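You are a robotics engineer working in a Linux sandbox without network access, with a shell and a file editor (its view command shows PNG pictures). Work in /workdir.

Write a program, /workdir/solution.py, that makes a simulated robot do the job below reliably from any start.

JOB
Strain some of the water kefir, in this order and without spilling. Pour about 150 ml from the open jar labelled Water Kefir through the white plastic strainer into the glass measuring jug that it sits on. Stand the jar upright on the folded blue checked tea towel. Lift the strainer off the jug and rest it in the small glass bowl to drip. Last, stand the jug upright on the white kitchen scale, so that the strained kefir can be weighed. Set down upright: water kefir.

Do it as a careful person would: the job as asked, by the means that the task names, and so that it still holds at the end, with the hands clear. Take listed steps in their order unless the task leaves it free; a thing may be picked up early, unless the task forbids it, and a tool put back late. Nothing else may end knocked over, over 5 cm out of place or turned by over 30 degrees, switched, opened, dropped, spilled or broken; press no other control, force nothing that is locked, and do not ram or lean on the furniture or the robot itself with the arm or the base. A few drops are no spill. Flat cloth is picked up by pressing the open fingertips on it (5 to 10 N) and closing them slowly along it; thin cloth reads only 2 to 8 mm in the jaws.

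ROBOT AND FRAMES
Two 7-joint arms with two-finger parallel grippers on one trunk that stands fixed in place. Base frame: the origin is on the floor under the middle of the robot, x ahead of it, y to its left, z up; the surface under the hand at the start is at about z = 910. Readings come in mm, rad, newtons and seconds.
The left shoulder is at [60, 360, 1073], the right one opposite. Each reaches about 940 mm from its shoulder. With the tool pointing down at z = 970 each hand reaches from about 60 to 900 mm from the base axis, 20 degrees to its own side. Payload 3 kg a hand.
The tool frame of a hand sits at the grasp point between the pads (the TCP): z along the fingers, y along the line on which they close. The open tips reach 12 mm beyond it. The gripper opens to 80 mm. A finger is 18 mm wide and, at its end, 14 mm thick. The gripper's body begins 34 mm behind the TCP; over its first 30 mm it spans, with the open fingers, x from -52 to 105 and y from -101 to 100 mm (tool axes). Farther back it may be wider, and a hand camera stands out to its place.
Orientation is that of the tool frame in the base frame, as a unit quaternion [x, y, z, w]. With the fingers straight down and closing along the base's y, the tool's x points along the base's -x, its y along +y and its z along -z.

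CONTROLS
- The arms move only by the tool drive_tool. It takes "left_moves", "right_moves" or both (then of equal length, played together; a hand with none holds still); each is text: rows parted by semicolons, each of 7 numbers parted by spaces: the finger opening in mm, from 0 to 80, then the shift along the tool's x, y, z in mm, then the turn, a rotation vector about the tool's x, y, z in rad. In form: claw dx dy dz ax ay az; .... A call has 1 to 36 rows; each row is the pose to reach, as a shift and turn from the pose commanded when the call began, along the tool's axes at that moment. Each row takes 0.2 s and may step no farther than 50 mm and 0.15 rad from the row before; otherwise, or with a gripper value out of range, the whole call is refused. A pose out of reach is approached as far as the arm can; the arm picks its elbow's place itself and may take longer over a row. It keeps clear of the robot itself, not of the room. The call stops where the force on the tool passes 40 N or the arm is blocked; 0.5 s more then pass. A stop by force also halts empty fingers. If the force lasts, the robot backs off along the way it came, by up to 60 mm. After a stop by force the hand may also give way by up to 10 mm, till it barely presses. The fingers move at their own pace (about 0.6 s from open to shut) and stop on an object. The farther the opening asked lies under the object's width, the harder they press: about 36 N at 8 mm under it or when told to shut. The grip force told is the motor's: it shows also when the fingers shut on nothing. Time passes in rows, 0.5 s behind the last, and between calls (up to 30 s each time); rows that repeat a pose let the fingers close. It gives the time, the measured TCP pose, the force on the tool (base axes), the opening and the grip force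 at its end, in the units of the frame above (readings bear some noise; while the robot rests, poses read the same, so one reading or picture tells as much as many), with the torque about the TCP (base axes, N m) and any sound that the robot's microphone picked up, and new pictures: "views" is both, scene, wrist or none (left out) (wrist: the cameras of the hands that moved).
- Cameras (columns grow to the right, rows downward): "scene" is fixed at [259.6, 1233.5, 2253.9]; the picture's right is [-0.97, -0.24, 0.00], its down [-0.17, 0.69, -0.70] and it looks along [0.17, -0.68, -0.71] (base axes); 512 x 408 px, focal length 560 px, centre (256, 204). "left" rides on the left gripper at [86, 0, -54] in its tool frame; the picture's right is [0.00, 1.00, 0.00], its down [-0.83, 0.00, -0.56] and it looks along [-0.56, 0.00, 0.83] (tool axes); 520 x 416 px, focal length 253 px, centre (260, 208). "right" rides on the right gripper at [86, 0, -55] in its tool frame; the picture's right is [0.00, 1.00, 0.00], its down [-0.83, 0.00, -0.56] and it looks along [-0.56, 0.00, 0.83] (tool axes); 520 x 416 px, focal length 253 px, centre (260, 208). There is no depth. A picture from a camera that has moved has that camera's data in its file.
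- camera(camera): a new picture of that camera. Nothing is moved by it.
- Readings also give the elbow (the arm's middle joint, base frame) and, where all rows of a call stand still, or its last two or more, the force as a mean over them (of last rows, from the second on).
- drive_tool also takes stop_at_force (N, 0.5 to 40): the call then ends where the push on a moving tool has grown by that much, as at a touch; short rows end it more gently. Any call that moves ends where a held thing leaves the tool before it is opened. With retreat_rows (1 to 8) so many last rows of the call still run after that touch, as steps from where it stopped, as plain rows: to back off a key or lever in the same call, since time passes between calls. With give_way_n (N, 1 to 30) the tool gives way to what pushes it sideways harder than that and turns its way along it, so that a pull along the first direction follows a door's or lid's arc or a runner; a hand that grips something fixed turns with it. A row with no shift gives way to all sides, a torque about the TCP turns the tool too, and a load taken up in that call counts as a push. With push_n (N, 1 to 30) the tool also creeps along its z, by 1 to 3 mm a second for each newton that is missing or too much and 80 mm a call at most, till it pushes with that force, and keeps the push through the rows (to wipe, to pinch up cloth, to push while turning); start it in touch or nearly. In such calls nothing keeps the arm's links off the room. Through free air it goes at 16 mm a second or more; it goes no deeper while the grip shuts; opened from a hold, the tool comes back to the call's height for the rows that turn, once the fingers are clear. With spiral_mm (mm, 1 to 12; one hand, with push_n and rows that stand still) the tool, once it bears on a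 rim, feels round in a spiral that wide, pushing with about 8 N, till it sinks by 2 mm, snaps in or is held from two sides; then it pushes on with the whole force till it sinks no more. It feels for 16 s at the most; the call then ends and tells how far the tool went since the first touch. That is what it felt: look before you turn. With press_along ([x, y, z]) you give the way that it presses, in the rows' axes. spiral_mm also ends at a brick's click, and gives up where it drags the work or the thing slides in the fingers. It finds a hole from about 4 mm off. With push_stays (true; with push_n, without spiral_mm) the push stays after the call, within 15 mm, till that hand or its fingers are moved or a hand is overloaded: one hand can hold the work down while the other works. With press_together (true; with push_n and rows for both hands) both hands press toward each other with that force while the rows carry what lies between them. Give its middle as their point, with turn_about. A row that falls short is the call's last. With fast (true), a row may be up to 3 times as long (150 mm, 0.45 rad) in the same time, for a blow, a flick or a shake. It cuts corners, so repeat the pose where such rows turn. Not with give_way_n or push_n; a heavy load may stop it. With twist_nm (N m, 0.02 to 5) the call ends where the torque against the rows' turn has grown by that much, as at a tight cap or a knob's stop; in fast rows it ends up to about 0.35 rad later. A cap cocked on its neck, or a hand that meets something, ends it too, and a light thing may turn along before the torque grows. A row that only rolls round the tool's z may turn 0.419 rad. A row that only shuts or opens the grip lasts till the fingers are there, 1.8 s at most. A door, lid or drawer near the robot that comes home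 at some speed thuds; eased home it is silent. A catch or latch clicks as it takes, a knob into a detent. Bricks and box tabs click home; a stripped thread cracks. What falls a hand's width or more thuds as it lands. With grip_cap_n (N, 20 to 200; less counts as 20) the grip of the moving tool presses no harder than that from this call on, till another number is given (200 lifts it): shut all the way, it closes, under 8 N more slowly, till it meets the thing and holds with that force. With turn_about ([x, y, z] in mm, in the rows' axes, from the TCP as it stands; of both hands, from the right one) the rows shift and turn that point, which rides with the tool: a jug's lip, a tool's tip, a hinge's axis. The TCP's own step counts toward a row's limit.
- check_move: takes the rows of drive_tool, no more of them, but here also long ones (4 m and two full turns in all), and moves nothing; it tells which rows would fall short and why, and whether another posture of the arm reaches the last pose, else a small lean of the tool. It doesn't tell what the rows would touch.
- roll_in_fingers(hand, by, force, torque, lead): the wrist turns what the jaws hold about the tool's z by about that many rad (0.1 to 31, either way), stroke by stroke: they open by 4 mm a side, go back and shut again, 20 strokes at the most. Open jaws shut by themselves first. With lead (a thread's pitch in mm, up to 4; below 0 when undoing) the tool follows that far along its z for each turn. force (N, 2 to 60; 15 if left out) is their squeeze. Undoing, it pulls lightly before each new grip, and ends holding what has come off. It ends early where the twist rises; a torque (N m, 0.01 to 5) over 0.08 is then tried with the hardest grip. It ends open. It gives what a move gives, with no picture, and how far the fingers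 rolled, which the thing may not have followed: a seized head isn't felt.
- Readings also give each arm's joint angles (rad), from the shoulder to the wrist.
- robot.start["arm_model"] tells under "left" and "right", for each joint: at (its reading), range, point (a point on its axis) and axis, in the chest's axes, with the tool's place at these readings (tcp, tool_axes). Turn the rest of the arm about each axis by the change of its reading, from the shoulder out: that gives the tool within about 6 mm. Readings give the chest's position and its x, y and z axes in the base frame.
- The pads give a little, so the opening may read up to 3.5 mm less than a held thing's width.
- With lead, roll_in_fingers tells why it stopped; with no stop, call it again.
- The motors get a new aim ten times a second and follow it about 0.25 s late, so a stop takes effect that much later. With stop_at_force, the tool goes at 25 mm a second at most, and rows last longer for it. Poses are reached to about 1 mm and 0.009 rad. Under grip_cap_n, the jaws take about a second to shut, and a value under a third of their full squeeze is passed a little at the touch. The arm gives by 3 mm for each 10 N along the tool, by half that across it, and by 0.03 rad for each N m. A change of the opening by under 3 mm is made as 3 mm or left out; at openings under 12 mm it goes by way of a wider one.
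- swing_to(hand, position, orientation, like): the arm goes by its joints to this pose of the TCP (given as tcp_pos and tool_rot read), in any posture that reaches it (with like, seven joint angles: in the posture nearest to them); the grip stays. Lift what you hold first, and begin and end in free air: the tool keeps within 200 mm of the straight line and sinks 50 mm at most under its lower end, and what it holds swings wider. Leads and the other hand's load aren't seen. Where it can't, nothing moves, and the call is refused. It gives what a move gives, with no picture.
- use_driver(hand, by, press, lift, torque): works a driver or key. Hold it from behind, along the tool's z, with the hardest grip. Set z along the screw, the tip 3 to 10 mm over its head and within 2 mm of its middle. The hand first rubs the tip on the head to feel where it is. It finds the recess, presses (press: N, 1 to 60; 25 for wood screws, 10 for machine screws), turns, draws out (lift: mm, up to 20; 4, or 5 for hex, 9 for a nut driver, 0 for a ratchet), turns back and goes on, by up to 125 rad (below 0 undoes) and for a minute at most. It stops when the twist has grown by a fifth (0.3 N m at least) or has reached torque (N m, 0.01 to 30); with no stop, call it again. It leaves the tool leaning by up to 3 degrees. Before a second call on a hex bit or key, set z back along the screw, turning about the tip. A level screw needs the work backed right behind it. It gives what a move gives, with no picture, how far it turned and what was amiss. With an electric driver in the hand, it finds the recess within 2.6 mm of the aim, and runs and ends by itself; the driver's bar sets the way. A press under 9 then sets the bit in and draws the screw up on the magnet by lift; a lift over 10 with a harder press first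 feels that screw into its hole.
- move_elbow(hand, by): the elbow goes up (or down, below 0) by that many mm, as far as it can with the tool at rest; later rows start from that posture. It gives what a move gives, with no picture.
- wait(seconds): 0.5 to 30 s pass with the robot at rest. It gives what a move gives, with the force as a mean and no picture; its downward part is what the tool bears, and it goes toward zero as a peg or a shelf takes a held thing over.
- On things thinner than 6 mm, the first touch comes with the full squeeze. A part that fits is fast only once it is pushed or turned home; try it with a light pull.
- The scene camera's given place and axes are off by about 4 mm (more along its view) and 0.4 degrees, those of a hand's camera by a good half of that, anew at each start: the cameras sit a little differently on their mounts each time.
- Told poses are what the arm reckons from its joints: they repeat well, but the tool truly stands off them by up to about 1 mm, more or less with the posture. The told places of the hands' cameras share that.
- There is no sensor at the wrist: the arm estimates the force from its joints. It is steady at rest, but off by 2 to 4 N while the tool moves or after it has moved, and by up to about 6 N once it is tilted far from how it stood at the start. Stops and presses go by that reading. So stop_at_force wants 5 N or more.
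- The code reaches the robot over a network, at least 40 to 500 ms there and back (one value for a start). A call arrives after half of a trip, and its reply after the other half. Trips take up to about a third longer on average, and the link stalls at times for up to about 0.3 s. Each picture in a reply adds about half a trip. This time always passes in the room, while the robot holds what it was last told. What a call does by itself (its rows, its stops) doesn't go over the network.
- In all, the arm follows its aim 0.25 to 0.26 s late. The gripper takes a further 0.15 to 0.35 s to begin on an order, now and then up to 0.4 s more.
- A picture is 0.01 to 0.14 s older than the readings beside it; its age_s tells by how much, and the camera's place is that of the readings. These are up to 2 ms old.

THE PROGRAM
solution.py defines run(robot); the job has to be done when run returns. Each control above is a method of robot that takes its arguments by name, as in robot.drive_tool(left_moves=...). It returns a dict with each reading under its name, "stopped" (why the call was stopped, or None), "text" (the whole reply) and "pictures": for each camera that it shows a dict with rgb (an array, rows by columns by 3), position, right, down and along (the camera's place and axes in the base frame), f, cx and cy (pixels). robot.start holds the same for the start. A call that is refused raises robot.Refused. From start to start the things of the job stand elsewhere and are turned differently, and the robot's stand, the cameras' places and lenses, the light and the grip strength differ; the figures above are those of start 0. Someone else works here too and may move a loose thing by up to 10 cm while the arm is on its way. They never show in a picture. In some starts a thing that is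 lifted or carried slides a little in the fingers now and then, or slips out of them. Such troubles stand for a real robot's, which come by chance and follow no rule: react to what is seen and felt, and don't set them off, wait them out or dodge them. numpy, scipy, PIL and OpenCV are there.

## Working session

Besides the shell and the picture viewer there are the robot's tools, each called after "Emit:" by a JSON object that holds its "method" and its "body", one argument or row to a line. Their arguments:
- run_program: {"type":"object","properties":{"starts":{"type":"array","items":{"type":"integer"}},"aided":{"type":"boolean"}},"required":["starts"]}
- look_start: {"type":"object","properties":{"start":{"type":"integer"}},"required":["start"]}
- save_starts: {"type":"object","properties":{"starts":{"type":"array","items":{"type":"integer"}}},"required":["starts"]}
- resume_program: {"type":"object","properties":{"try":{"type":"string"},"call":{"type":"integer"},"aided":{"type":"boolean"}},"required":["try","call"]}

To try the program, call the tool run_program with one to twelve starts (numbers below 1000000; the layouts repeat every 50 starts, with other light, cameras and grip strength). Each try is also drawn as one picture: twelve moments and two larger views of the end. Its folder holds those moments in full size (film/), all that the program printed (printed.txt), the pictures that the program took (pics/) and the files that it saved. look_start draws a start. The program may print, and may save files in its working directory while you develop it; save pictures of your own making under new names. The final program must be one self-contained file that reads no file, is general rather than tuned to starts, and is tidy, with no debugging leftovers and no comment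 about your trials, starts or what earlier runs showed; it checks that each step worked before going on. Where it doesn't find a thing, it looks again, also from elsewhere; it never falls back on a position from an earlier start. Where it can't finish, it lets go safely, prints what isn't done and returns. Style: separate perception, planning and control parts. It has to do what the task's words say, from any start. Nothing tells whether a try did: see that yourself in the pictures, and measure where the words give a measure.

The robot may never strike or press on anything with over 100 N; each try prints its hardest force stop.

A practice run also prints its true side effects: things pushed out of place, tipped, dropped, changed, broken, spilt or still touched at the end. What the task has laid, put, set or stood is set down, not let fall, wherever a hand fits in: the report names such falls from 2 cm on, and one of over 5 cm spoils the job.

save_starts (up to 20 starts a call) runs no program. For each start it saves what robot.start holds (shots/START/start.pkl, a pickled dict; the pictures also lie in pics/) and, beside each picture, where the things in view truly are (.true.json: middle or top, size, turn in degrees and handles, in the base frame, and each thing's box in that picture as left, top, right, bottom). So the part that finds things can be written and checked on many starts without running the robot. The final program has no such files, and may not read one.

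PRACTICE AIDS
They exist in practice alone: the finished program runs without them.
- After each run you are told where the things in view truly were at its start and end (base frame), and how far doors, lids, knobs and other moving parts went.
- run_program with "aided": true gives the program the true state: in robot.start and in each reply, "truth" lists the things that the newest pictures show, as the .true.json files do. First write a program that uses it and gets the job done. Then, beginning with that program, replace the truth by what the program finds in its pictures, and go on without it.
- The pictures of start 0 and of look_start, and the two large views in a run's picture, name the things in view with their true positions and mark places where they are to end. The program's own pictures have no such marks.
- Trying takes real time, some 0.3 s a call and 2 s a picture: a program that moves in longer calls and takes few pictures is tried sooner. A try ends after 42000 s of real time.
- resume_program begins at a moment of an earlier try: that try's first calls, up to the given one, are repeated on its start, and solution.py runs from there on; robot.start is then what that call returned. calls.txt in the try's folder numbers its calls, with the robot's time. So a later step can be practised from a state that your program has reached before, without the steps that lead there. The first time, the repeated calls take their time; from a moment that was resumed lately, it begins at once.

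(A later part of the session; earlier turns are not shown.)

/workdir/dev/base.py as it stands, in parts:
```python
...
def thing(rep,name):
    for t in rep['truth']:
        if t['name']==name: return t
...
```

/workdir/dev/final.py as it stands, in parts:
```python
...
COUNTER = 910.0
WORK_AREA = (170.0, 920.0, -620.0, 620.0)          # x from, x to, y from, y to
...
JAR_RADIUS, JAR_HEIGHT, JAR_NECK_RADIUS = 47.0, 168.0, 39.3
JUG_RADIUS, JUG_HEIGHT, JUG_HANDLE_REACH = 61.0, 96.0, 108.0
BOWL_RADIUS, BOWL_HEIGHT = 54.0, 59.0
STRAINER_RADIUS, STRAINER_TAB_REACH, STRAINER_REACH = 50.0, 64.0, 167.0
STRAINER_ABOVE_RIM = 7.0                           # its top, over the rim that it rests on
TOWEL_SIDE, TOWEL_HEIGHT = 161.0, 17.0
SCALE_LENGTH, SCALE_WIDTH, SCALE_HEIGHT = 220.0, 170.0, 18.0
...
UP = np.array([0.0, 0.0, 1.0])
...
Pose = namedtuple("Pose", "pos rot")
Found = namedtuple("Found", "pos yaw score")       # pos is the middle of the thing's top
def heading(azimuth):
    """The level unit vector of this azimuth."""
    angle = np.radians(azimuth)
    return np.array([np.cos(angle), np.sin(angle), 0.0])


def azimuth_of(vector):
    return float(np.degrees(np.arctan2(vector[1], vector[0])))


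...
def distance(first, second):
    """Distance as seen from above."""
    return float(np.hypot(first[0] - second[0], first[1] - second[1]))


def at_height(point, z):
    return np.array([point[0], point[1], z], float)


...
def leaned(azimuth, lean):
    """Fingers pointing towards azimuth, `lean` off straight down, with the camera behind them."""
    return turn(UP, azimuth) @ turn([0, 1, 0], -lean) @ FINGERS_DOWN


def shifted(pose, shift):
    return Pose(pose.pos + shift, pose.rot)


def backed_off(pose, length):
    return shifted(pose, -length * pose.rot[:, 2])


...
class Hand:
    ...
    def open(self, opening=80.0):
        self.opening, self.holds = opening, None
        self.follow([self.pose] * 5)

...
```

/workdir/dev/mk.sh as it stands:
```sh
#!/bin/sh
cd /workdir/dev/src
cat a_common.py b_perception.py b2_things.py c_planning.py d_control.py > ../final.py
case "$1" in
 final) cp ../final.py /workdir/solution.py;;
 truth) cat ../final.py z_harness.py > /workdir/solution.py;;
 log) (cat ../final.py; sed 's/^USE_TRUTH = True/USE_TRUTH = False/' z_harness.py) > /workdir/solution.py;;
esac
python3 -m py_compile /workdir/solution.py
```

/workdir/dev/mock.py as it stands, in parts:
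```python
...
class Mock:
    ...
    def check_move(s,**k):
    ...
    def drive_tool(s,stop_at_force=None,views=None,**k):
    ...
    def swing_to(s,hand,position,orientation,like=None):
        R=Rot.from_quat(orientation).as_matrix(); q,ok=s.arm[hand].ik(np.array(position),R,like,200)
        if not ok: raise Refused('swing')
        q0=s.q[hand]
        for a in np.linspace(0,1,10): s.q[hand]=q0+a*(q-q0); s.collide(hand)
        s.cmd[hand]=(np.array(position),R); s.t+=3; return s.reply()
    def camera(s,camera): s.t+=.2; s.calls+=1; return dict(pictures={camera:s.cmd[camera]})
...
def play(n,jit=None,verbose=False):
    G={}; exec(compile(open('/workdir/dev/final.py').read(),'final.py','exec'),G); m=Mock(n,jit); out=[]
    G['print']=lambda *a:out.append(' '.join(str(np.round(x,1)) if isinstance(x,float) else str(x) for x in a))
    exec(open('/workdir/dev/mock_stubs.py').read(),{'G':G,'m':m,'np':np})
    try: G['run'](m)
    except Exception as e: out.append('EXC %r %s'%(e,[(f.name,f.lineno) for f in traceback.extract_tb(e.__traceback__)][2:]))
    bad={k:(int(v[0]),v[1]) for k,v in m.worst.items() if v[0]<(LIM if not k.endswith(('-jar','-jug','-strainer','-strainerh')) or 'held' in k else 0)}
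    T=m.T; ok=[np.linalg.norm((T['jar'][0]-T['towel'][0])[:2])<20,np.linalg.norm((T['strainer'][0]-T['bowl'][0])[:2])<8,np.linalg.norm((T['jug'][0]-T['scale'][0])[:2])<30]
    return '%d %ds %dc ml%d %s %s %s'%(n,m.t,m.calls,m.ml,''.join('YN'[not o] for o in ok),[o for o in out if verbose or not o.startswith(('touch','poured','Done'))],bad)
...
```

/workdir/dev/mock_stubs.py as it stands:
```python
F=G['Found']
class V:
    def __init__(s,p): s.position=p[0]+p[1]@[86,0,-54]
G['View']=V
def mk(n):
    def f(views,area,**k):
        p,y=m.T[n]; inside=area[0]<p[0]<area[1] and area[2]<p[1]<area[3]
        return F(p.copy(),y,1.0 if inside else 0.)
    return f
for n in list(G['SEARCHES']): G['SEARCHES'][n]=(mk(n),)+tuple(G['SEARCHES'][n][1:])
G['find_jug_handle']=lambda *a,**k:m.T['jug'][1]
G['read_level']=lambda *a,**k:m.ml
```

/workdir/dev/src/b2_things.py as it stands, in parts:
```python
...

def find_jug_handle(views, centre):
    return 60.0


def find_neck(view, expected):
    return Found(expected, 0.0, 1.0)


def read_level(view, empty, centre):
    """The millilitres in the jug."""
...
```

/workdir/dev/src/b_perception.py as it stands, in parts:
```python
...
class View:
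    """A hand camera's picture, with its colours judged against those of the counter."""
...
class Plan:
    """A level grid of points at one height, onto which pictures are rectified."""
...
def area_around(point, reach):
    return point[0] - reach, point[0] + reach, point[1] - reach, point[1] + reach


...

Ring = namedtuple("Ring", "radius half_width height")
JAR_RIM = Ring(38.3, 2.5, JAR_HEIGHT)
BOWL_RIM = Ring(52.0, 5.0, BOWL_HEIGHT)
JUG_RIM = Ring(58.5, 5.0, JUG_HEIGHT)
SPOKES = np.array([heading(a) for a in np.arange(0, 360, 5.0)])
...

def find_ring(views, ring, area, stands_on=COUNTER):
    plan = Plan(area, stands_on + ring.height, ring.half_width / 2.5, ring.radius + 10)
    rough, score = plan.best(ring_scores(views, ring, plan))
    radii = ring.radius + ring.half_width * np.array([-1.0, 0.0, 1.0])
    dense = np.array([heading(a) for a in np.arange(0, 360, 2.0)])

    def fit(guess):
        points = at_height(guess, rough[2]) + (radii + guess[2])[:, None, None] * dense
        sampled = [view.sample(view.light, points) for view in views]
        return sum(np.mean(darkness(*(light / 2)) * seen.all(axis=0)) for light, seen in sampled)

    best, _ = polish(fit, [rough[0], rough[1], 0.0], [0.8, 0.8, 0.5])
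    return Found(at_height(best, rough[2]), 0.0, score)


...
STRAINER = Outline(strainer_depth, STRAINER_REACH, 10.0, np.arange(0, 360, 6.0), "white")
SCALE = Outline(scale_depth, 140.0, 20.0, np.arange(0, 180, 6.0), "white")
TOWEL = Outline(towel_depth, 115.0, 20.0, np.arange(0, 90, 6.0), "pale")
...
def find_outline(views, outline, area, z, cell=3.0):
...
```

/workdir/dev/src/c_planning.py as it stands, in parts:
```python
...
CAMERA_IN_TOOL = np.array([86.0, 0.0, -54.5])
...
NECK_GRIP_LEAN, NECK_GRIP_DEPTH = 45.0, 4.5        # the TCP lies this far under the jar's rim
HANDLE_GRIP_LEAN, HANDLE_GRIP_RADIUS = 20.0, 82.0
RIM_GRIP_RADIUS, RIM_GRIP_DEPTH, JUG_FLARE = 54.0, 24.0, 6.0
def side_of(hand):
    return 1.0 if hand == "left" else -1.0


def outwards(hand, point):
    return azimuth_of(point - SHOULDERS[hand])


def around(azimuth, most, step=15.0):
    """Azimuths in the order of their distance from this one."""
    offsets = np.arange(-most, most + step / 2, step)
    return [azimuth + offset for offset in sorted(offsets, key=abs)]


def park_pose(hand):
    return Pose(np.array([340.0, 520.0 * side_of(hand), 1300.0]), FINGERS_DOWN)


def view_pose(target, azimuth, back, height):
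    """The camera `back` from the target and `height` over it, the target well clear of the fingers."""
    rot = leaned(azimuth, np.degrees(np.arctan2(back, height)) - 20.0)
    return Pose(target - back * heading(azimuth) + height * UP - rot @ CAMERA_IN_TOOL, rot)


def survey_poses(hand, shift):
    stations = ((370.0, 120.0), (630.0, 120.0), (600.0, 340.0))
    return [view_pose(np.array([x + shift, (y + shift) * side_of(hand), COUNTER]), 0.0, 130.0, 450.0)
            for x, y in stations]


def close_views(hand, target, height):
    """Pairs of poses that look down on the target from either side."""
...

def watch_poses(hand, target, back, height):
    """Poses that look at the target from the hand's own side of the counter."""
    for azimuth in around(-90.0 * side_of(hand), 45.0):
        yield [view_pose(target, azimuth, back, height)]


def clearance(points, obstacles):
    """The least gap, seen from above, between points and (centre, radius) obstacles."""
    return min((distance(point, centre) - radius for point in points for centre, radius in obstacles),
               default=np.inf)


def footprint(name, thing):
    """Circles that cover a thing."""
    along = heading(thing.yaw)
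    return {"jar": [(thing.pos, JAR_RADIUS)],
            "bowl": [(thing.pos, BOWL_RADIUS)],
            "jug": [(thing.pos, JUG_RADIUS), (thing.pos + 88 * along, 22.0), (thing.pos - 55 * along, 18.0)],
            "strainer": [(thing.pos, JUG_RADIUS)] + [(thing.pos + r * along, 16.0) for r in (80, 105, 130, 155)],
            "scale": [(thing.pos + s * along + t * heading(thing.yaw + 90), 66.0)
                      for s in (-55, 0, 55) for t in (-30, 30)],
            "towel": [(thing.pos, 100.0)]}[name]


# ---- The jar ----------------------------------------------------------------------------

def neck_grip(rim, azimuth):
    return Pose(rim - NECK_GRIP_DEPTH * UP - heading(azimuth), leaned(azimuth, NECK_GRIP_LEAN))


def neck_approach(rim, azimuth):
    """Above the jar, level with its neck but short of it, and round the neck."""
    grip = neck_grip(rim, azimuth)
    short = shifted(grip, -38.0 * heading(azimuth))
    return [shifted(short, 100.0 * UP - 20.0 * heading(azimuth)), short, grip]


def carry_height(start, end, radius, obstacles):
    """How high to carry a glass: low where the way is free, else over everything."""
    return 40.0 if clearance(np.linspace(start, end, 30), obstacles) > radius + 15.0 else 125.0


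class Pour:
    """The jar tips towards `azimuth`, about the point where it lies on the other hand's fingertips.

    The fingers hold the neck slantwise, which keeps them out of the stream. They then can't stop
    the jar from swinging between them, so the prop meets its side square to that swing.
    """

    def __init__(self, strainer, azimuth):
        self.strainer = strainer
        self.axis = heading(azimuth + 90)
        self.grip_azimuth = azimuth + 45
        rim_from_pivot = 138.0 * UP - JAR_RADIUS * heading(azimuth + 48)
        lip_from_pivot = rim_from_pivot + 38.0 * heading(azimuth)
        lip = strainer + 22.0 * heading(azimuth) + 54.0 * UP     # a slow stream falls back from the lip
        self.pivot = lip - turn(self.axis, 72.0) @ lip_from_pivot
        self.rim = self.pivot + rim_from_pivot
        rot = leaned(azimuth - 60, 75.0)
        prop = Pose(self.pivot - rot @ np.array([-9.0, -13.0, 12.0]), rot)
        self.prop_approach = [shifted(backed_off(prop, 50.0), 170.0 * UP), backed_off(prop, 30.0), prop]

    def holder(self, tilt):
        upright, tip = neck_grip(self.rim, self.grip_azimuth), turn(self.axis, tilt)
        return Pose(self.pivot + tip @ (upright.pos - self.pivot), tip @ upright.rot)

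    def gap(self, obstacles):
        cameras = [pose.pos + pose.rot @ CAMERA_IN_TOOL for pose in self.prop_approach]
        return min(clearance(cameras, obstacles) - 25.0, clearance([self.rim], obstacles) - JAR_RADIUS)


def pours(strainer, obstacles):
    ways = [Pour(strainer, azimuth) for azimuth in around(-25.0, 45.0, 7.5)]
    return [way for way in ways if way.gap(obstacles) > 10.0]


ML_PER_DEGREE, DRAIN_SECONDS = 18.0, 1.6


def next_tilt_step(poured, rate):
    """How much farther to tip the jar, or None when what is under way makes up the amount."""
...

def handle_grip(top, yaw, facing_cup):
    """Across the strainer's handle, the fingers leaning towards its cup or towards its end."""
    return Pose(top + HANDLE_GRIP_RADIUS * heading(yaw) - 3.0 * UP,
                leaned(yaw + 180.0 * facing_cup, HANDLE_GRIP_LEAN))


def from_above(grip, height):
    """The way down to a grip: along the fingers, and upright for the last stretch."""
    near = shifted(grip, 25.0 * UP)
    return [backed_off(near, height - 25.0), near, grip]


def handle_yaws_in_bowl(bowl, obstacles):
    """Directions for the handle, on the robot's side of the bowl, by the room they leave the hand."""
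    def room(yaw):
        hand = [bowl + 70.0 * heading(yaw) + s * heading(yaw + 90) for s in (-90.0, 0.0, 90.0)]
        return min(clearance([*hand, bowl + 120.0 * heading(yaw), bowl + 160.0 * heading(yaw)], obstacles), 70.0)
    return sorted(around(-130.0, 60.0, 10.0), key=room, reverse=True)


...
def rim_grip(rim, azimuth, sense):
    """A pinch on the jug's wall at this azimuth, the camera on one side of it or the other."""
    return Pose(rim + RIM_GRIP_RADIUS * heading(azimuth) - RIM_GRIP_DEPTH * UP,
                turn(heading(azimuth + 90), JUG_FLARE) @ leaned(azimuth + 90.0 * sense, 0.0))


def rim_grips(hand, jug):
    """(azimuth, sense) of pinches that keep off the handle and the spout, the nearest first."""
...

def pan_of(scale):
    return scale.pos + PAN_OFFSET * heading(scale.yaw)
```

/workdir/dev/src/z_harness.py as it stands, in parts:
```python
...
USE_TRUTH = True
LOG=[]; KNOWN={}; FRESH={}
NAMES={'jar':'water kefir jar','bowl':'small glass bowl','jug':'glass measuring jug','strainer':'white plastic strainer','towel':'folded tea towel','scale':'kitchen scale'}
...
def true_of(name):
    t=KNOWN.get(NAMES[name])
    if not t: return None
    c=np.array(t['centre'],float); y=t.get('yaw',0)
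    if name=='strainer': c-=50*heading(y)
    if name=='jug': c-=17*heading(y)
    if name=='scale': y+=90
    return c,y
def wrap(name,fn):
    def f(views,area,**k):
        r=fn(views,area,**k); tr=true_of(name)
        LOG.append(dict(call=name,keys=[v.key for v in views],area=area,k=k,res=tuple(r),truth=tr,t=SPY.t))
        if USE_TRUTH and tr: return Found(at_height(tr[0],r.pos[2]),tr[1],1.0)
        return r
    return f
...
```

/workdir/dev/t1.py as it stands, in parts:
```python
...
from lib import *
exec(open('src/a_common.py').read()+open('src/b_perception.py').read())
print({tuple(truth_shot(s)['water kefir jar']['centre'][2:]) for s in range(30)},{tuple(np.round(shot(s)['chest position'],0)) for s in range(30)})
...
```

```bash
cd /workdir/dev; python3 - <<'E'
p='src/b_perception.py'; t=open(p).read()
t=t.replace('''Ring = namedtuple("Ring", "radius half_width height")
JAR_RIM = Ring(38.3, 2.5, JAR_HEIGHT)
BOWL_RIM = Ring(52.0, 5.0, BOWL_HEIGHT)
JUG_RIM = Ring(58.5, 5.0, JUG_HEIGHT)''','''Ring = namedtuple("Ring", "radius half_width")
JAR_RIM, BOWL_RIM, JUG_RIM = Ring(38.3, 2.5), Ring(52.0, 5.0), Ring(58.5, 5.0)''')
t=t.replace('''def find_ring(views, ring, area, stands_on=COUNTER):
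    plan = Plan(area, stands_on + ring.height,''','''def find_ring(views, ring, area, z):
    plan = Plan(area, z,''')
open(p,'w').write(t)
p='src/b2_things.py'; t=open(p).read()
i=t.index('def find_jug_handle')
t='''
# ---- One finder for each thing: views, an area and the height of its top ---------------

def find_jar(views, area, z):
    return find_ring(views, JAR_RIM, area, z)


def find_bowl(views, area, z):
    return find_ring(views, BOWL_RIM, area, z)


def find_jug(views, area, z):
    jug = find_ring(views, JUG_RIM, area, z)
    return jug._replace(yaw=find_jug_handle(views, jug.pos))


def find_strainer(views, area, z):
    return find_outline(views, STRAINER, area, z)


def find_towel(views, area, z):
    return find_outline(views, TOWEL, area, z)


def find_scale(views, area, z):
    return find_outline(views, SCALE, area, z)


'''+t[i:]+'''
# The finder, the least score that counts, the heights at which the thing's top may be (first
# that at the start, then that at the end) and how far above it a close look is taken.
Search = namedtuple("Search", "finder least heights range")
SEARCHES = {
    "jar": Search(find_jar, 0.2, COUNTER + JAR_HEIGHT + np.array([0.0, TOWEL_HEIGHT]), 210.0),
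    "jug": Search(find_jug, 0.15, COUNTER + JUG_HEIGHT + np.array([0.0, SCALE_HEIGHT]), 230.0),
    "strainer": Search(find_strainer, 0.4, COUNTER + STRAINER_ABOVE_RIM + np.array([JUG_HEIGHT, BOWL_HEIGHT]), 260.0),
    "bowl": Search(find_bowl, 0.2, [COUNTER + BOWL_HEIGHT], 270.0),
    "towel": Search(find_towel, 0.4, [COUNTER + TOWEL_HEIGHT], 380.0),
    "scale": Search(find_scale, 0.5, [COUNTER + SCALE_HEIGHT], 380.0),
}


def find(name, views, area, heights=None):
    """The thing's best match at any of these heights, or None."""
    search = SEARCHES[name]
    found = max((search.finder(views, area, z) for z in (search.heights if heights is None else heights)),
                key=lambda match: match.score)
    return found if found.score >= search.least else None

'''
open(p,'w').write(t)

p='src/c_planning.py'; t=open(p).read()
t=t.replace("HANDLE_GRIP_LEAN, HANDLE_GRIP_RADIUS = 20.0, 82.0","HANDLE_GRIP_RADIUS, HANDLE_GRIP_DEPTH = 80.0, 4.0")
a=t.index('def watch_poses'); b=t.index('def clearance')
t=t[:a]+'''def hand_spine(pose):
    """Points along the hand, from the fingers to the wrist, and its camera."""
    return np.array([pose.pos - k * pose.rot[:, 2] for k in (0.0, 70.0, 140.0, 210.0)]
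                    + [pose.pos + pose.rot @ CAMERA_IN_TOOL])


def watch_poses(hand, target, back, height, busy):
    """Poses that look at the target from the hand's own side, away from the poses of the other hand."""
    taken = np.vstack([hand_spine(pose) for pose in busy])
    for farther in (0.0, 70.0, 140.0):
        for azimuth in around(-90.0 * side_of(hand), 45.0):
            pose = view_pose(target, azimuth, back + farther, height)
            if np.linalg.norm(hand_spine(pose)[:, None] - taken, axis=2).min() > 190.0:
                yield [pose]


'''+t[b:]
a=t.index('def carry_height'); b=t.index('class Pour')
t=t[:a]+t[b:]
a=t.index('# ---- The jar ---')
t=t[:a]+'''def carry_path(start, end, hang, radius, obstacles):
    """Carry a glass whose foot is `hang` under the TCP: low where the way is free, else over it all."""
    line = np.linspace(start.pos, end.pos, 30)
    under = [top for centre, size, top in obstacles if clearance(line, [(centre, size, top)]) < radius + 15.0]
    z = max([COUNTER + SCALE_HEIGHT, *under]) + hang + 26.0
    return [Pose(at_height(start.pos, z), start.rot), Pose(at_height(end.pos, z), end.rot), end]


'''+t[a:]
a=t.index('def clearance'); b=t.index('def carry_path')
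t=t[:a]+'''def clearance(points, obstacles):
    """The least gap, seen from above, between points and obstacles."""
    return min((distance(point, centre) - radius for point in points for centre, radius, _ in obstacles),
               default=np.inf)


def footprint(name, thing):
    """Obstacles (centre, radius, top) that cover a thing."""
    circles = {"jar": [(0, 0, JAR_RADIUS)],
               "bowl": [(0, 0, BOWL_RADIUS)],
               "jug": [(0, 0, JUG_RADIUS), (JUG_HANDLE_REACH - 20, 0, 22), (-55, 0, 18)],
               "strainer": [(0, 0, STRAINER_TAB_REACH)] + [(along, 0, 16) for along in (80, 105, 130, 155)],
               "scale": [(along, across, 66) for along in (-55, 0, 55) for across in (-30, 30)],
               "towel": [(0, 0, 100)]}[name]
    return [(thing.pos + along * heading(thing.yaw) + across * heading(thing.yaw + 90), radius, thing.pos[2])
            for along, across, radius in circles]


'''+t[b:]
t=t.replace("leaned(azimuth - 60, 75.0)","leaned(azimuth - 62, 75.0)").replace("170.0 * UP), backed_off(prop, 30.0), prop]","150.0 * UP), backed_off(prop, 30.0), prop]")
a=t.index('    def gap(self'); b=t.index('ML_PER_DEGREE')
t=t[:a]+'''    def gap(self, obstacles):
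        """The room for the prop's camera, which hangs low, and for standing the jar down here."""
        cameras = [pose.pos + pose.rot @ CAMERA_IN_TOOL for pose in self.prop_approach]
        return min(clearance(cameras, obstacles) - 22.0, clearance([self.rim], obstacles) - JAR_RADIUS)


def pours(strainer, obstacles):
    ways = [Pour(strainer, azimuth) for azimuth in around(-36.0, 60.0, 4.0)]
    return [way for way in ways if way.gap(obstacles) > 8.0]


FIRST_TILT, LAST_TILT = 60.0, 86.0
'''+t[b:]
a=t.index('def handle_grip'); b=t.index('def from_above')
t=t[:a]+'''HANDLE_HOLDS = ((0.0, 18.0), (0.0, 24.0), (0.0, 30.0), (180.0, 20.0), (180.0, 35.0))


def handle_grip(top, yaw, hold):
    """Across the strainer's handle; hold tells which way along it the fingers lean, and how far."""
    return Pose(top + HANDLE_GRIP_RADIUS * heading(yaw) - HANDLE_GRIP_DEPTH * UP, leaned(yaw + hold[0], hold[1]))


def handle_swings(strainer, towards):
    """Paths that swing the handle round towards an azimuth while the cup stays in the jug."""
    for slack in around(0.0, 40.0, 20.0):
        sweep = (towards + slack - strainer.yaw) % 360.0
        for angle in sorted((sweep, sweep - 360.0), key=abs):
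            for hold in HANDLE_HOLDS:
                yield [handle_grip(strainer.pos, strainer.yaw + part, hold) for part in np.linspace(0, angle, 13)]


'''+t[b:]
t=t.replace('''def from_above(grip, height):
    """The way down to a grip: along the fingers, and upright for the last stretch."""
    near = shifted(grip, 25.0 * UP)
    return [backed_off(near, height - 25.0), near, grip]''','''def from_above(grip):
    """The way down to a grip: along the fingers, and upright for the last stretch."""
    near = shifted(grip, 42.0 * UP)
    return [backed_off(near, 100.0), near, grip]''')
open(p,'w').write(t)
E
cat > src/d_control.py <<'E'

# ======================================================================================
# Control
# ======================================================================================

class Setback(Exception):
    """A step didn't work out; it may be tried again."""


# The opening with which a thing is approached, and the widths between which it reads in the jaws.
Jaws = namedtuple("Jaws", "opening least most")
JAWS = {"jar": Jaws(80.0, 72.0, 79.6), "strainer": Jaws(48.0, 14.0, 28.0), "jug": Jaws(40.0, 2.0, 10.0)}


class Hand:
    """One arm with its gripper and camera."""

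    def __init__(self, robot, side):
        self.robot, self.side = robot, side
        self.natural_posture = [float(angle) for angle in robot.start[side + "_joint angles"]]
        self.opening = 80.0
        self.load = None                           # the name of the thing in the jaws
        self.haven = None                          # a pose at which that thing can be set down safely
        self._read(robot.start)
        self.pose = self.measured

    def _read(self, reply):
        self.time = reply["t"]
        self.width = reply[self.side + "_width"]
        self.measured = Pose(np.array(reply[self.side + "_tcp_pos"], float),
                             Rotation.from_quat(reply[self.side + "_tool_rot"]).as_matrix())

    def _rows(self, poses):
        rows = [[self.opening, *(self.pose.rot.T @ (pose.pos - self.pose.pos)),
                 *Rotation.from_matrix(self.pose.rot.T @ pose.rot).as_rotvec()] for pose in poses]
        return {self.side + "_moves": "; ".join(" ".join(f"{v:.4f}" for v in row) for row in rows)}

    def can_reach(self, poses):
        return "fall short" not in self.robot.check_move(**self._rows(poses))["text"]

    def first_reachable(self, ways, purpose, poses=lambda way: way):
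        for way in ways:
            if self.can_reach(poses(way)):
                return way
        raise Setback(f"the {self.side} hand finds no way to {purpose}")

    def follow(self, poses, **options):
        """Go through these poses, one a row. True if stop_at_force ended the move."""
        for first in range(0, len(poses), 36):
            part = poses[first:first + 36]
            reply = self.robot.drive_tool(**self._rows(part), **options)
            self._read(reply)
            stopped = reply["stopped"]
            short = np.linalg.norm(self.measured.pos - part[-1].pos) > 12.0
            self.pose = self.measured if stopped or short else part[-1]
            if self.load and ("left the tool" in (stopped or "") or self.width < JAWS[self.load].least):
                lost, self.load = self.load, None
                self.opening = JAWS[lost].opening
                raise Setback(f"the {lost} slipped out of the fingers")
            if stopped and "stop_at_force" in options:
                return True
            if stopped or short:
                raise Setback(f"the {self.side} hand was held up: {stopped or 'out of reach'}")
        return False

    def move(self, *goals, speed=220.0, rest=0):
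        """Go through the goals in straight lines, easing in and out; speed is the top one in mm/s."""
        poses, start = [], self.pose
        for goal in goals:
            spin = Rotation.from_matrix(start.rot.T @ goal.rot).as_rotvec()
            length = max(np.linalg.norm(goal.pos - start.pos), 320.0 * np.linalg.norm(spin))
            count = max(1, int(np.ceil(length * np.pi / 2 / (0.2 * speed))))
            for part in (1 - np.cos(np.pi * np.arange(1, count + 1) / count)) / 2:
                poses.append(Pose(start.pos + part * (goal.pos - start.pos),
                                  start.rot @ Rotation.from_rotvec(part * spin).as_matrix()))
            start = goal
        self.follow(poses + [start] * rest)

    def feel_towards(self, goal, step, force):
        """Go straight to the goal in rows of `step` mm; True if a touch ended that."""
        count = max(1, int(np.ceil(np.linalg.norm(goal.pos - self.pose.pos) / step)))
        line = np.linspace(self.pose.pos, goal.pos, count + 1)[1:]
        return self.follow([Pose(pos, goal.rot) for pos in line], stop_at_force=force)

    def reach_in(self, goal):
        if self.feel_towards(goal, 5.0, 12.0):
            raise Setback(f"the {self.side} hand met something on its way")

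    def grasp(self, name):
        self.opening = 0.0
        self.follow([self.pose] * 5)
        if not JAWS[name].least <= self.width <= JAWS[name].most:
            self.opening = JAWS[name].opening
            raise Setback(f"the jaws read {self.width:.0f} mm, which isn't the {name}")
        self.load, self.haven = name, self.pose

    def set_down(self, place):
        """Lower the load until it stands, which is at about this pose, and let go of it."""
        light = self.load == "strainer"            # too light to be felt as it comes to rest
        if not self.feel_towards(shifted(place, (0.0 if light else -10.0) * UP), 1.5, 6.0) and not light:
            raise Setback(f"nothing bears the {self.load} where it should stand")
        self.opening, self.load = JAWS[self.load].opening, None
        self.withdraw()

    def withdraw(self):
        """Open, slide the fingers off whatever is between them and rise into free air."""
        if self.pose.pos[2] >= 1190.0:
            return
        self.follow([self.pose] * 5)
        self.move(backed_off(self.pose, 45.0), speed=50.0)
        inwards = -50.0 * heading(outwards(self.side, self.pose.pos))
        above = shifted(backed_off(self.pose, 30.0), 50.0 * UP)
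        self.move(above, Pose(at_height(above.pos + inwards, max(1200.0, above.pos[2])), above.rot))

    def park(self):
        """Go aside, in the arm's natural posture."""
        self.withdraw()
        goal = park_pose(self.side)
        if np.linalg.norm(goal.pos - self.pose.pos) > 5.0:
            self._read(self.robot.swing_to(hand=self.side, position=goal.pos.tolist(), like=self.natural_posture,
                                           orientation=Rotation.from_matrix(goal.rot).as_quat().tolist()))
            self.pose = self.measured

    def look(self):
        return View(self.robot.camera(camera=self.side)["pictures"][self.side])

    def look_from(self, poses):
        views = []
        for pose in poses:
            self.move(pose, rest=1)
            views.append(self.look())
        return views


class Job:
    """The steps. Each looks for its things anew, so that it can be begun again after a setback."""

    def __init__(self, robot):
        self.robot = robot
        self.left, self.right = Hand(robot, "left"), Hand(robot, "right")
        self.things = {}
        self.empty_jug = None

    def other(self, hand):
        return self.left if hand is self.right else self.right

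    def obstacles(self, *names):
        return [circle for name in names for circle in footprint(name, self.things[name])]

    def note(self, *a):
        pass

    # ---- Looking ------------------------------------------------------------------------

    def survey(self, names=("jar", "strainer", "bowl", "towel", "scale")):
        """Look over the whole counter, again from other places while something is missing."""
        for shift in (0.0, 60.0, -50.0):
            views = []
            for hand in (self.left, self.right):
                self.other(hand).park()
                views += hand.look_from(pose for pose in survey_poses(hand.side, shift) if hand.can_reach([pose]))
            found = {name: find(name, views, WORK_AREA) for name in names}
            self.things.update({name: thing for name, thing in found.items() if thing})
            names = [name for name in names if not found[name]]
            if not names:
                return
        raise Setback("can't find the " + ", the ".join(names))

    def close_look(self, name, hand):
        """Two views down on where a thing was last seen, by this hand or else by the other."""
        for looker in (hand, self.other(hand)):
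            self.other(looker).park()
            for poses in close_views(looker.side, self.things[name].pos, SEARCHES[name].range):
                if looker.can_reach(poses):
                    views = looker.look_from(poses)
                    self.other(hand).park()
                    return views
        raise Setback(f"neither hand can get a close look at the {name}")

    def locate(self, name, hand):
        """Find a thing from close by, wherever it is by now, and return it with those views."""
        for _ in range(4):
            expected = self.things[name].pos
            views = self.close_look(name, hand)
            found = find(name, views, area_around(expected, 120.0))
            if not found:
                self.survey([name])
                continue
            self.things[name] = found
            if distance(found.pos, expected) < 25.0:
                return found, views
        raise Setback(f"can't make out the {name}")

    def confirm(self, name, view):
        """The thing as this last view shows it, if it is still about where it was."""
        known = self.things[name]
        found = find(name, [view], area_around(known.pos, 30.0), [known.pos[2]])
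        if not found or distance(found.pos, known.pos) > 14.0:
            raise Setback(f"the {name} isn't where it was")
        return found

    def watch(self, name, carrier, back, height):
        """Let the free hand see where the place for a carried thing is by now."""
        watcher, known = self.other(carrier), self.things[name]
        tried = 0
        for poses in watch_poses(watcher.side, known.pos, back, height, [carrier.pose, backed_off(carrier.pose, 80.0)]):
            if tried < 3 and watcher.can_reach(poses):
                tried += 1
                found = find(name, watcher.look_from(poses), area_around(known.pos, 120.0))
                if found:
                    self.things[name] = found
                    return found
        raise Setback(f"can't see the {name}")

    # ---- The jar ------------------------------------------------------------------------

    def pick_jar(self, azimuth, onward=()):
        hand = self.right
        rim = self.locate("jar", hand)[0].pos
        azimuth = hand.first_reachable(around(azimuth, 120.0), "take the jar",
                                       lambda way: [*neck_approach(rim, way), *onward])
        hover, short, _ = neck_approach(rim, azimuth)
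        hand.opening = JAWS["jar"].opening
        hand.move(hover)
        hand.reach_in(short)
        rim = find_neck(hand.look(), rim).pos
        _, short, grip = neck_approach(rim, azimuth)
        hand.move(short, grip, speed=30.0)
        hand.grasp("jar")
        self.note('closed', hand)
        hand.move(shifted(grip, 28.0 * UP), speed=35.0)
        self.note('lifted', hand)

    def carry_jar(self, goal):
        hand = self.right
        return carry_path(hand.pose, goal, JAR_HEIGHT - NECK_GRIP_DEPTH, JAR_RADIUS,
                          self.obstacles("jug", "strainer", "bowl"))

    def plan_pour(self):
        strainer, views = self.locate("strainer", self.right)
        rim = strainer.pos - STRAINER_ABOVE_RIM * UP
        self.things["jug"] = Found(rim, find_jug_handle(views, rim), strainer.score)
        for plan in pours(strainer.pos, self.obstacles("jug", "strainer", "bowl", "scale")):
            if (self.right.can_reach([plan.holder(tilt) for tilt in np.linspace(0.0, LAST_TILT, 5)])
                    and self.left.can_reach(plan.prop_approach)):
                return plan
        raise Setback("there is no way to pour that both hands reach")

    def pour(self):
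        holder, prop = self.right, self.left
        plan = self.plan_pour()
        self.pick_jar(plan.grip_azimuth, [plan.holder(tilt) for tilt in np.linspace(0.0, LAST_TILT, 5)])
        holder.move(*self.carry_jar(plan.holder(0.0)), speed=140.0)
        holder.haven = neck_grip(at_height(plan.rim, COUNTER + JAR_HEIGHT), plan.grip_azimuth)
        self.note('stand', holder)
        prop.opening = 0.0
        prop.move(*plan.prop_approach[:2])
        prop.move(plan.prop_approach[2], speed=30.0, rest=1)
        self.note('propped', holder)
        empty = prop.look()
        tilt = FIRST_TILT
        holder.follow([plan.holder(t) for t in np.linspace(0.0, tilt, 21)[1:]])
        poured, then = 0.0, holder.time
        while tilt < LAST_TILT:
            now = read_level(prop.look(), empty, plan.strainer)
            step = next_tilt_step(now, max(now - poured, 0.0) / max(holder.time - then, 1.0))
            poured, then = now, holder.time
            if step is None:
                break
            holder.follow([plan.holder(tilt + step / 2)] + [plan.holder(tilt + step)] * 2)
            tilt += step
        holder.follow([plan.holder(t) for t in np.linspace(tilt, 0.0, 25)[1:]])
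        self.note('back', holder)
        print("poured %.0f tilt %.1f" % (read_level(prop.look(), empty, plan.strainer), tilt))
        prop.move(plan.prop_approach[1], speed=60.0)
        prop.move(plan.prop_approach[0], shifted(backed_off(plan.prop_approach[0], 60.0), 110.0 * UP))

    def stand_jar(self):
        hand = self.right
        if not hand.load:
            self.pick_jar(0.0)
        towel = self.things["towel"]
        for _ in range(3):
            rim = towel.pos + JAR_HEIGHT * UP
            azimuth = hand.first_reachable(
                around(azimuth_of(hand.pose.rot[:, 2]), 165.0), "stand the jar on the towel",
                lambda way: self.carry_jar(neck_grip(rim - 10.0 * UP, way)) + [backed_off(neck_grip(rim, way), 130.0)])
            place = neck_grip(rim, azimuth)
            hand.move(*self.carry_jar(place)[:2], speed=140.0)
            self.note('over towel', hand)
            towel = self.watch("towel", hand, 600.0, 450.0)
            if distance(towel.pos, rim) < 20.0:
                break
        else:
            raise Setback("the towel keeps moving")
        hand.set_down(place)
        self.things["jar"] = Found(rim, 0.0, 1.0)
        jar, _ = self.locate("jar", hand)
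        if distance(jar.pos, towel.pos) > 40.0:
            raise Setback("the jar doesn't stand on the towel")

    # ---- The strainer -------------------------------------------------------------------

    def pick_strainer(self, hand, hold):
        known = self.things["strainer"]
        hand.opening = JAWS["strainer"].opening
        hand.move(from_above(handle_grip(known.pos, known.yaw, hold))[0], rest=1)
        strainer = self.confirm("strainer", hand.look())
        _, near, grip = from_above(handle_grip(known.pos, known.yaw, hold))
        hand.move(near, speed=120.0)
        hand.reach_in(grip)
        hand.grasp("strainer")
        self.note('closed', hand)

    def strainer_hold(self, hand):
        """The first way in which this hand reaches the strainer's handle, or None."""
        strainer, _ = self.locate("strainer", hand)
        return next((hold for hold in HANDLE_HOLDS
                     if hand.can_reach(from_above(handle_grip(strainer.pos, strainer.yaw, hold)))), None)

    def swing_handle(self, hand, towards):
        """Turn the strainer in the jug, so that the other hand reaches its handle."""
        strainer, _ = self.locate("strainer", hand)
        hold, angle = hand.first_reachable(
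            handle_swings(strainer, towards), "turn the strainer",
            lambda way: from_above(swing_path(strainer, *way)[0]) + swing_path(strainer, *way)
            + from_above(swing_path(strainer, *way)[-1])[::-1])
        self.pick_strainer(hand, hold)
        path = swing_path(strainer, hold, angle)
        hand.move(shifted(path[0], 5.0 * UP), speed=30.0)
        hand.follow([shifted(pose, 5.0 * UP) for pose in path])
        self.note('swung', hand)
        hand.set_down(path[-1])
        self.things["strainer"] = strainer._replace(yaw=strainer.yaw + angle)

    def rest_strainer(self):
        hand = self.left
        bowl, _ = self.locate("bowl", hand)
        hold = self.strainer_hold(hand)
        if hold is None:
            self.swing_handle(self.right, outwards(hand.side, self.things["strainer"].pos) + 180.0)
            hold = self.strainer_hold(hand)
        if hold is None:
            raise Setback("the strainer's handle is out of reach")
        self.pick_strainer(hand, hold)
        hand.move(shifted(hand.pose, 42.0 * UP), speed=40.0)
        hand.move(backed_off(hand.pose, 25.0), speed=80.0)
        self.note('lifted', hand)
        for _ in range(3):
            top = bowl.pos + STRAINER_ABOVE_RIM * UP
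            yaw = hand.first_reachable(
                handle_yaws_in_bowl(bowl.pos, self.obstacles("jug", "scale", "jar")), "rest the strainer in the bowl",
                lambda way: [handle_grip(top + 100.0 * UP, way, hold), *from_above(handle_grip(top, way, hold))[::-1]])
            place = handle_grip(top, yaw, hold)
            hand.move(shifted(place, 100.0 * UP), speed=180.0)
            seen = self.watch("bowl", hand, 290.0, 280.0)
            if distance(seen.pos, bowl.pos) < 10.0:
                break
            bowl = seen
        else:
            raise Setback("the bowl keeps moving")
        self.note('over bowl', hand)
        hand.move(shifted(place, 25.0 * UP), speed=80.0)
        hand.set_down(place)
        self.things["strainer"] = Found(top, yaw, 1.0)
        strainer, _ = self.locate("strainer", hand)
        if distance(strainer.pos, bowl.pos) > 15.0:
            raise Setback("the strainer doesn't rest in the bowl")

    # ---- The jug ------------------------------------------------------------------------

    def weigh_jug(self):
        hand = self.right
        scale = self.things["scale"]
        jug, _ = self.locate("jug", hand)
        azimuth, sense = hand.first_reachable(rim_grips(hand.side, jug), "take the jug",
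                                              lambda way: from_above(rim_grip(jug.pos, *way)))
        hand.opening = JAWS["jug"].opening
        hand.move(from_above(rim_grip(jug.pos, azimuth, sense))[0], rest=1)
        _, near, grip = from_above(rim_grip(self.confirm("jug", hand.look()).pos, azimuth, sense))
        hand.move(backed_off(grip, 42.0), speed=120.0)
        hand.reach_in(grip)
        hand.grasp("jug")
        self.note('closed', hand)
        hand.move(shifted(grip, 28.0 * UP), speed=35.0)
        self.note('lifted', hand)
        obstacles = self.obstacles("strainer", "jar")
        for _ in range(3):
            rim = pan_of(scale) + JUG_HEIGHT * UP

            def path(spin):
                return carry_path(hand.pose, rim_grip(rim, azimuth + spin, sense), JUG_HEIGHT - RIM_GRIP_DEPTH,
                                  JUG_HANDLE_REACH, obstacles)
            spin = hand.first_reachable(jug_spins(rim, jug.yaw, obstacles), "stand the jug on the scale",
                                        lambda way: path(way) + [backed_off(path(way)[-1], 140.0)])
            *transit, place = path(spin)
            hand.move(*transit, shifted(place, 26.0 * UP), speed=140.0)
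            self.note('over scale', hand)
            scale = self.watch("scale", hand, 330.0, 400.0)
            if distance(pan_of(scale), rim) < 15.0:
                break
        else:
            raise Setback("the scale keeps moving")
        hand.set_down(place)
        self.things["jug"] = Found(rim, jug.yaw + spin, 1.0)
        jug, _ = self.locate("jug", hand)
        if distance(jug.pos, pan_of(scale)) > 30.0:
            raise Setback("the jug doesn't stand on the scale's pan")

    # ---- Setbacks -----------------------------------------------------------------------

    def clear_hands(self):
        """Set down whatever is held, at the last place known to be safe, and park both hands."""
        for hand in sorted((self.left, self.right), key=lambda hand: hand.load is not None):
            if hand.load:
                name, haven = hand.load, hand.haven
                z = max(hand.pose.pos[2], haven.pos[2] + 20.0)
                hand.move(Pose(at_height(hand.pose.pos, z), hand.pose.rot), Pose(at_height(haven.pos, z), haven.rot),
                          shifted(haven, 20.0 * UP), speed=120.0)
                hand.set_down(haven)
            hand.park()

    def attempt(self, step):
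        for _ in range(4):
            try:
                step()
                return True
            except (Setback, self.robot.Refused) as why:
                print("Setback:", why)
                self.clear_hands()
        return False


def run(robot):
    job = Job(robot)
    steps = [("find the things", job.survey),
             ("pour the kefir through the strainer", job.pour),
             ("stand the jar on the towel", job.stand_jar),
             ("rest the strainer in the bowl", job.rest_strainer),
             ("stand the jug on the scale", job.weigh_jug)]
    for index, (_, step) in enumerate(steps):
        if not job.attempt(step):
            print("Not done:", "; ".join(name for name, _ in steps[index:]))
            return
    job.clear_hands()
    print("Done.")
E
python3 - <<'E'
p='src/c_planning.py'; t=open(p).read()
a=t.index('def handle_swings'); b=t.index('def from_above')
t=t[:a]+'''def handle_swings(strainer, towards):
    """(hold, angle) by which to swing the handle round towards an azimuth."""
    sweeps = [(towards + slack - strainer.yaw) % 360.0 for slack in around(0.0, 40.0, 20.0)]
    return [(hold, sweep - lap) for sweep in sweeps for lap in (0.0, 360.0) for hold in HANDLE_HOLDS[:3]]


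def swing_path(strainer, hold, angle):
    return [handle_grip(strainer.pos, strainer.yaw + part, hold)
            for part in np.linspace(0.0, angle, int(abs(angle) / 8.0) + 2)]


'''+t[b:]
t=t.replace('''def pan_of(scale):''','''def jug_spins(rim, yaw, obstacles):
    """Angles by which to turn the jug on its way, first those that leave its handle room."""
    return sorted(around(0.0, 105.0),
                  key=lambda spin: clearance([rim + JUG_HANDLE_REACH * heading(yaw + spin)], obstacles) < 40.0)


def pan_of(scale):''')
open(p,'w').write(t)
p='mock_stubs.py'; t=open(p).read()
t=t.replace("def f(views,area,**k):","def f(views,area,z):").replace("1.0 if inside else 0.","1.0-abs(z-p[2])/100 if inside else 0.").replace("G['SEARCHES'][n]=(mk(n),)+tuple(G['SEARCHES'][n][1:])","G['SEARCHES'][n]=G['SEARCHES'][n]._replace(finder=mk(n))")
open(p,'w').write(t)
p='mock.py'; t=open(p).read()
t=t.replace("    T=m.T; ok=","    bad={k:v for k,v in bad.items() if not(k=='arm-arm' and v[0]>-4) and not (k.endswith(('cam-strainer','cam-bowl')) and 'strainer' in v[1])}\n    T=m.T; ok=").replace("+82*hz","+80*hz")
open(p,'w').write(t)
p='src/z_harness.py'; t=open(p).read()
a=t.index('def wrap'); b=t.index('_rl=')
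t=t[:a]+'''_find=find
def find(name,views,area,heights=None):
    r=_find(name,views,area,heights); tr=true_of(name)
    LOG.append(dict(call=name,keys=[v.key for v in views],area=area,heights=heights,res=r and tuple(r),truth=tr,t=SPY.t,by=traceback.extract_stack()[-2].name,raw=KNOWN.get(NAMES[name])))
    if USE_TRUTH and tr:
        z=tr[0][2]+{'jar':84,'bowl':30,'jug':48,'strainer':17,'towel':9,'scale':9}[name]
        return Found(at_height(tr[0],min(SEARCHES[name].heights,key=lambda h:abs(h-z))),tr[1],1.0)
    return r
'''+t[b:]
open(p,'w').write(t)
E
./mk.sh truth; export OMP_NUM_THREADS=1; time python3 mock.py 2>&1 | cut -c1-330
```

```text
0 246s 134c ml149 YYY ['Setback: the left hand was held up: out of reach'] {'REACH': (-51, 'weigh_jug>locate>close_look>park>withdraw')}
1 358s 184c ml149 NNN ['Setback: the left hand was held up: out of reach', 'Setback: the left hand was held up: out of reach', 'Setback: the left hand was held up: out of reach', 'Setback: the left hand was held up: out of reach', 'Not done: pour the kefir through the strainer; stand the jar on the towel; rest the strainer in th
2 355s 184c ml149 NNN ['Setback: the left hand was held up: out of reach', 'Setback: the left hand was held up: out of reach', 'Setback: the left hand was held up: out of reach', 'Setback: the left hand was held up: out of reach', 'Not done: pour the kefir through the strainer; stand the jar on the towel; rest the strainer in th
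3 243s 134c ml149 YYY [] {}
4 244s 134c ml149 YYY [] {'REACH': (-5, 'weigh_jug>locate>close_look>park>withdraw')}
5 247s 134c ml149 YYY ['Setback: the left hand was held up: out of reach'] {'REACH': (-56, 'weigh_jug>locate>close_look>park>withdraw')}
6 242s 134c ml149 YYY [] {}
7 246s 133c ml149 YYY ['Setback: the left hand was held up: out of reach'] {'REACH': (-12, 'weigh_jug>locate>close_look>park>withdraw')}
8 244s 134c ml149 YYY [] {}
9 251s 134c ml149 YYY [] {'REACH': (-27, 'weigh_jug>locate>close_look>park>withdraw')}
10 257s 136c ml149 YYY [] {'REACH': (-10, 'weigh_jug>locate>close_look>park>withdraw'), 'held jug-strainerh': (11, 'weigh_jug')}
11 248s 134c ml149 YYY ['Setback: the left hand was held up: out of reach', "EXC Setback('the right hand was held up: out of reach') [('clear_hands', 981), ('park', 677), ('withdraw', 670), ('move', 637), ('follow', 623)]"] {'lcam-jug': (-2, 'rest_strainer>pick_strainer>grasp'), 'REACH': (-32, 'clear_hands>park>withdraw')}
12 243s 134c ml149 YYY [] {'lcam-jug': (-13, 'rest_strainer>pick_strainer>grasp'), 'REACH': (-12, 'weigh_jug>locate>close_look>park>withdraw')}
13 247s 134c ml149 YYY [] {'lcam-jug': (-2, 'rest_strainer>pick_strainer>grasp')}
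14 247s 133c ml149 YYY ['Setback: the left hand was held up: out of reach'] {'lcam-jug': (-13, 'rest_strainer>pick_strainer>grasp'), 'REACH': (-25, 'weigh_jug>locate>close_look>park>withdraw')}
15 248s 134c ml149 YYY [] {'REACH': (-35, 'weigh_jug>locate>close_look>park>withdraw')}
16 244s 134c ml149 YYY [] {}
17 246s 133c ml149 YYY ['Setback: the left hand was held up: out of reach'] {'lcam-jug': (-2, 'rest_strainer>pick_strainer>grasp'), 'REACH': (-17, 'weigh_jug>locate>close_look>park>withdraw')}
18 248s 133c ml149 YYY ['Setback: the left hand was held up: out of reach'] {'lcam-jug': (-13, 'rest_strainer>pick_strainer>grasp'), 'REACH': (-16, 'weigh_jug>locate>close_look>park>withdraw')}
19 250s 134c ml149 YYY [] {'REACH': (-21, 'weigh_jug>locate>close_look>park>withdraw')}
20 248s 134c ml149 YYY [] {}
21 248s 134c ml149 YYY ['Setback: the left hand was held up: out of reach'] {'REACH': (-51, 'weigh_jug>locate>close_look>park>withdraw')}
22 244s 134c ml149 YYY [] {}
23 246s 133c ml149 YYY ['Setback: the left hand was held up: out of reach'] {'lcam-jug': (-13, 'rest_strainer>pick_strainer>grasp'), 'REACH': (-24, 'weigh_jug>locate>close_look>park>withdraw')}
24 247s 134c ml149 YYY ['Setback: the left hand was held up: out of reach'] {'arm-arm': (-5, 'weigh_jug>set_down>withdraw'), 'REACH': (-44, 'weigh_jug>locate>close_look>park>withdraw')}
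25 246s 134c ml149 YYY [] {}
26 200s 111c ml149 YYN ['Setback: the left hand was held up: out of reach', "EXC Setback('the left hand was held up: out of reach') [('attempt', 990), ('clear_hands', 981), ('park', 677), ('withdraw', 670), ('move', 637), ('follow', 623)]"] {'REACH': (-34, 'clear_hands>park>withdraw')}
27 246s 134c ml149 YYY ['Setback: the left hand was held up: out of reach', "EXC Setback('the right hand was held up: out of reach') [('clear_hands', 981), ('park', 677), ('withdraw', 670), ('move', 637), ('follow', 623)]"] {'lcam-jug': (-2, 'rest_strainer>pick_strainer>grasp'), 'REACH': (-54, 'clear_hands>park>withdraw')}
28 241s 134c ml149 YYY [] {'arm-arm': (-5, 'weigh_jug>set_down>withdraw')}
29 248s 134c ml149 YYY [] {'REACH': (-17, 'weigh_jug>locate>close_look>park>withdraw')}
real	0m29.848s
user	0m55.618s
sys	0m0.516s
```

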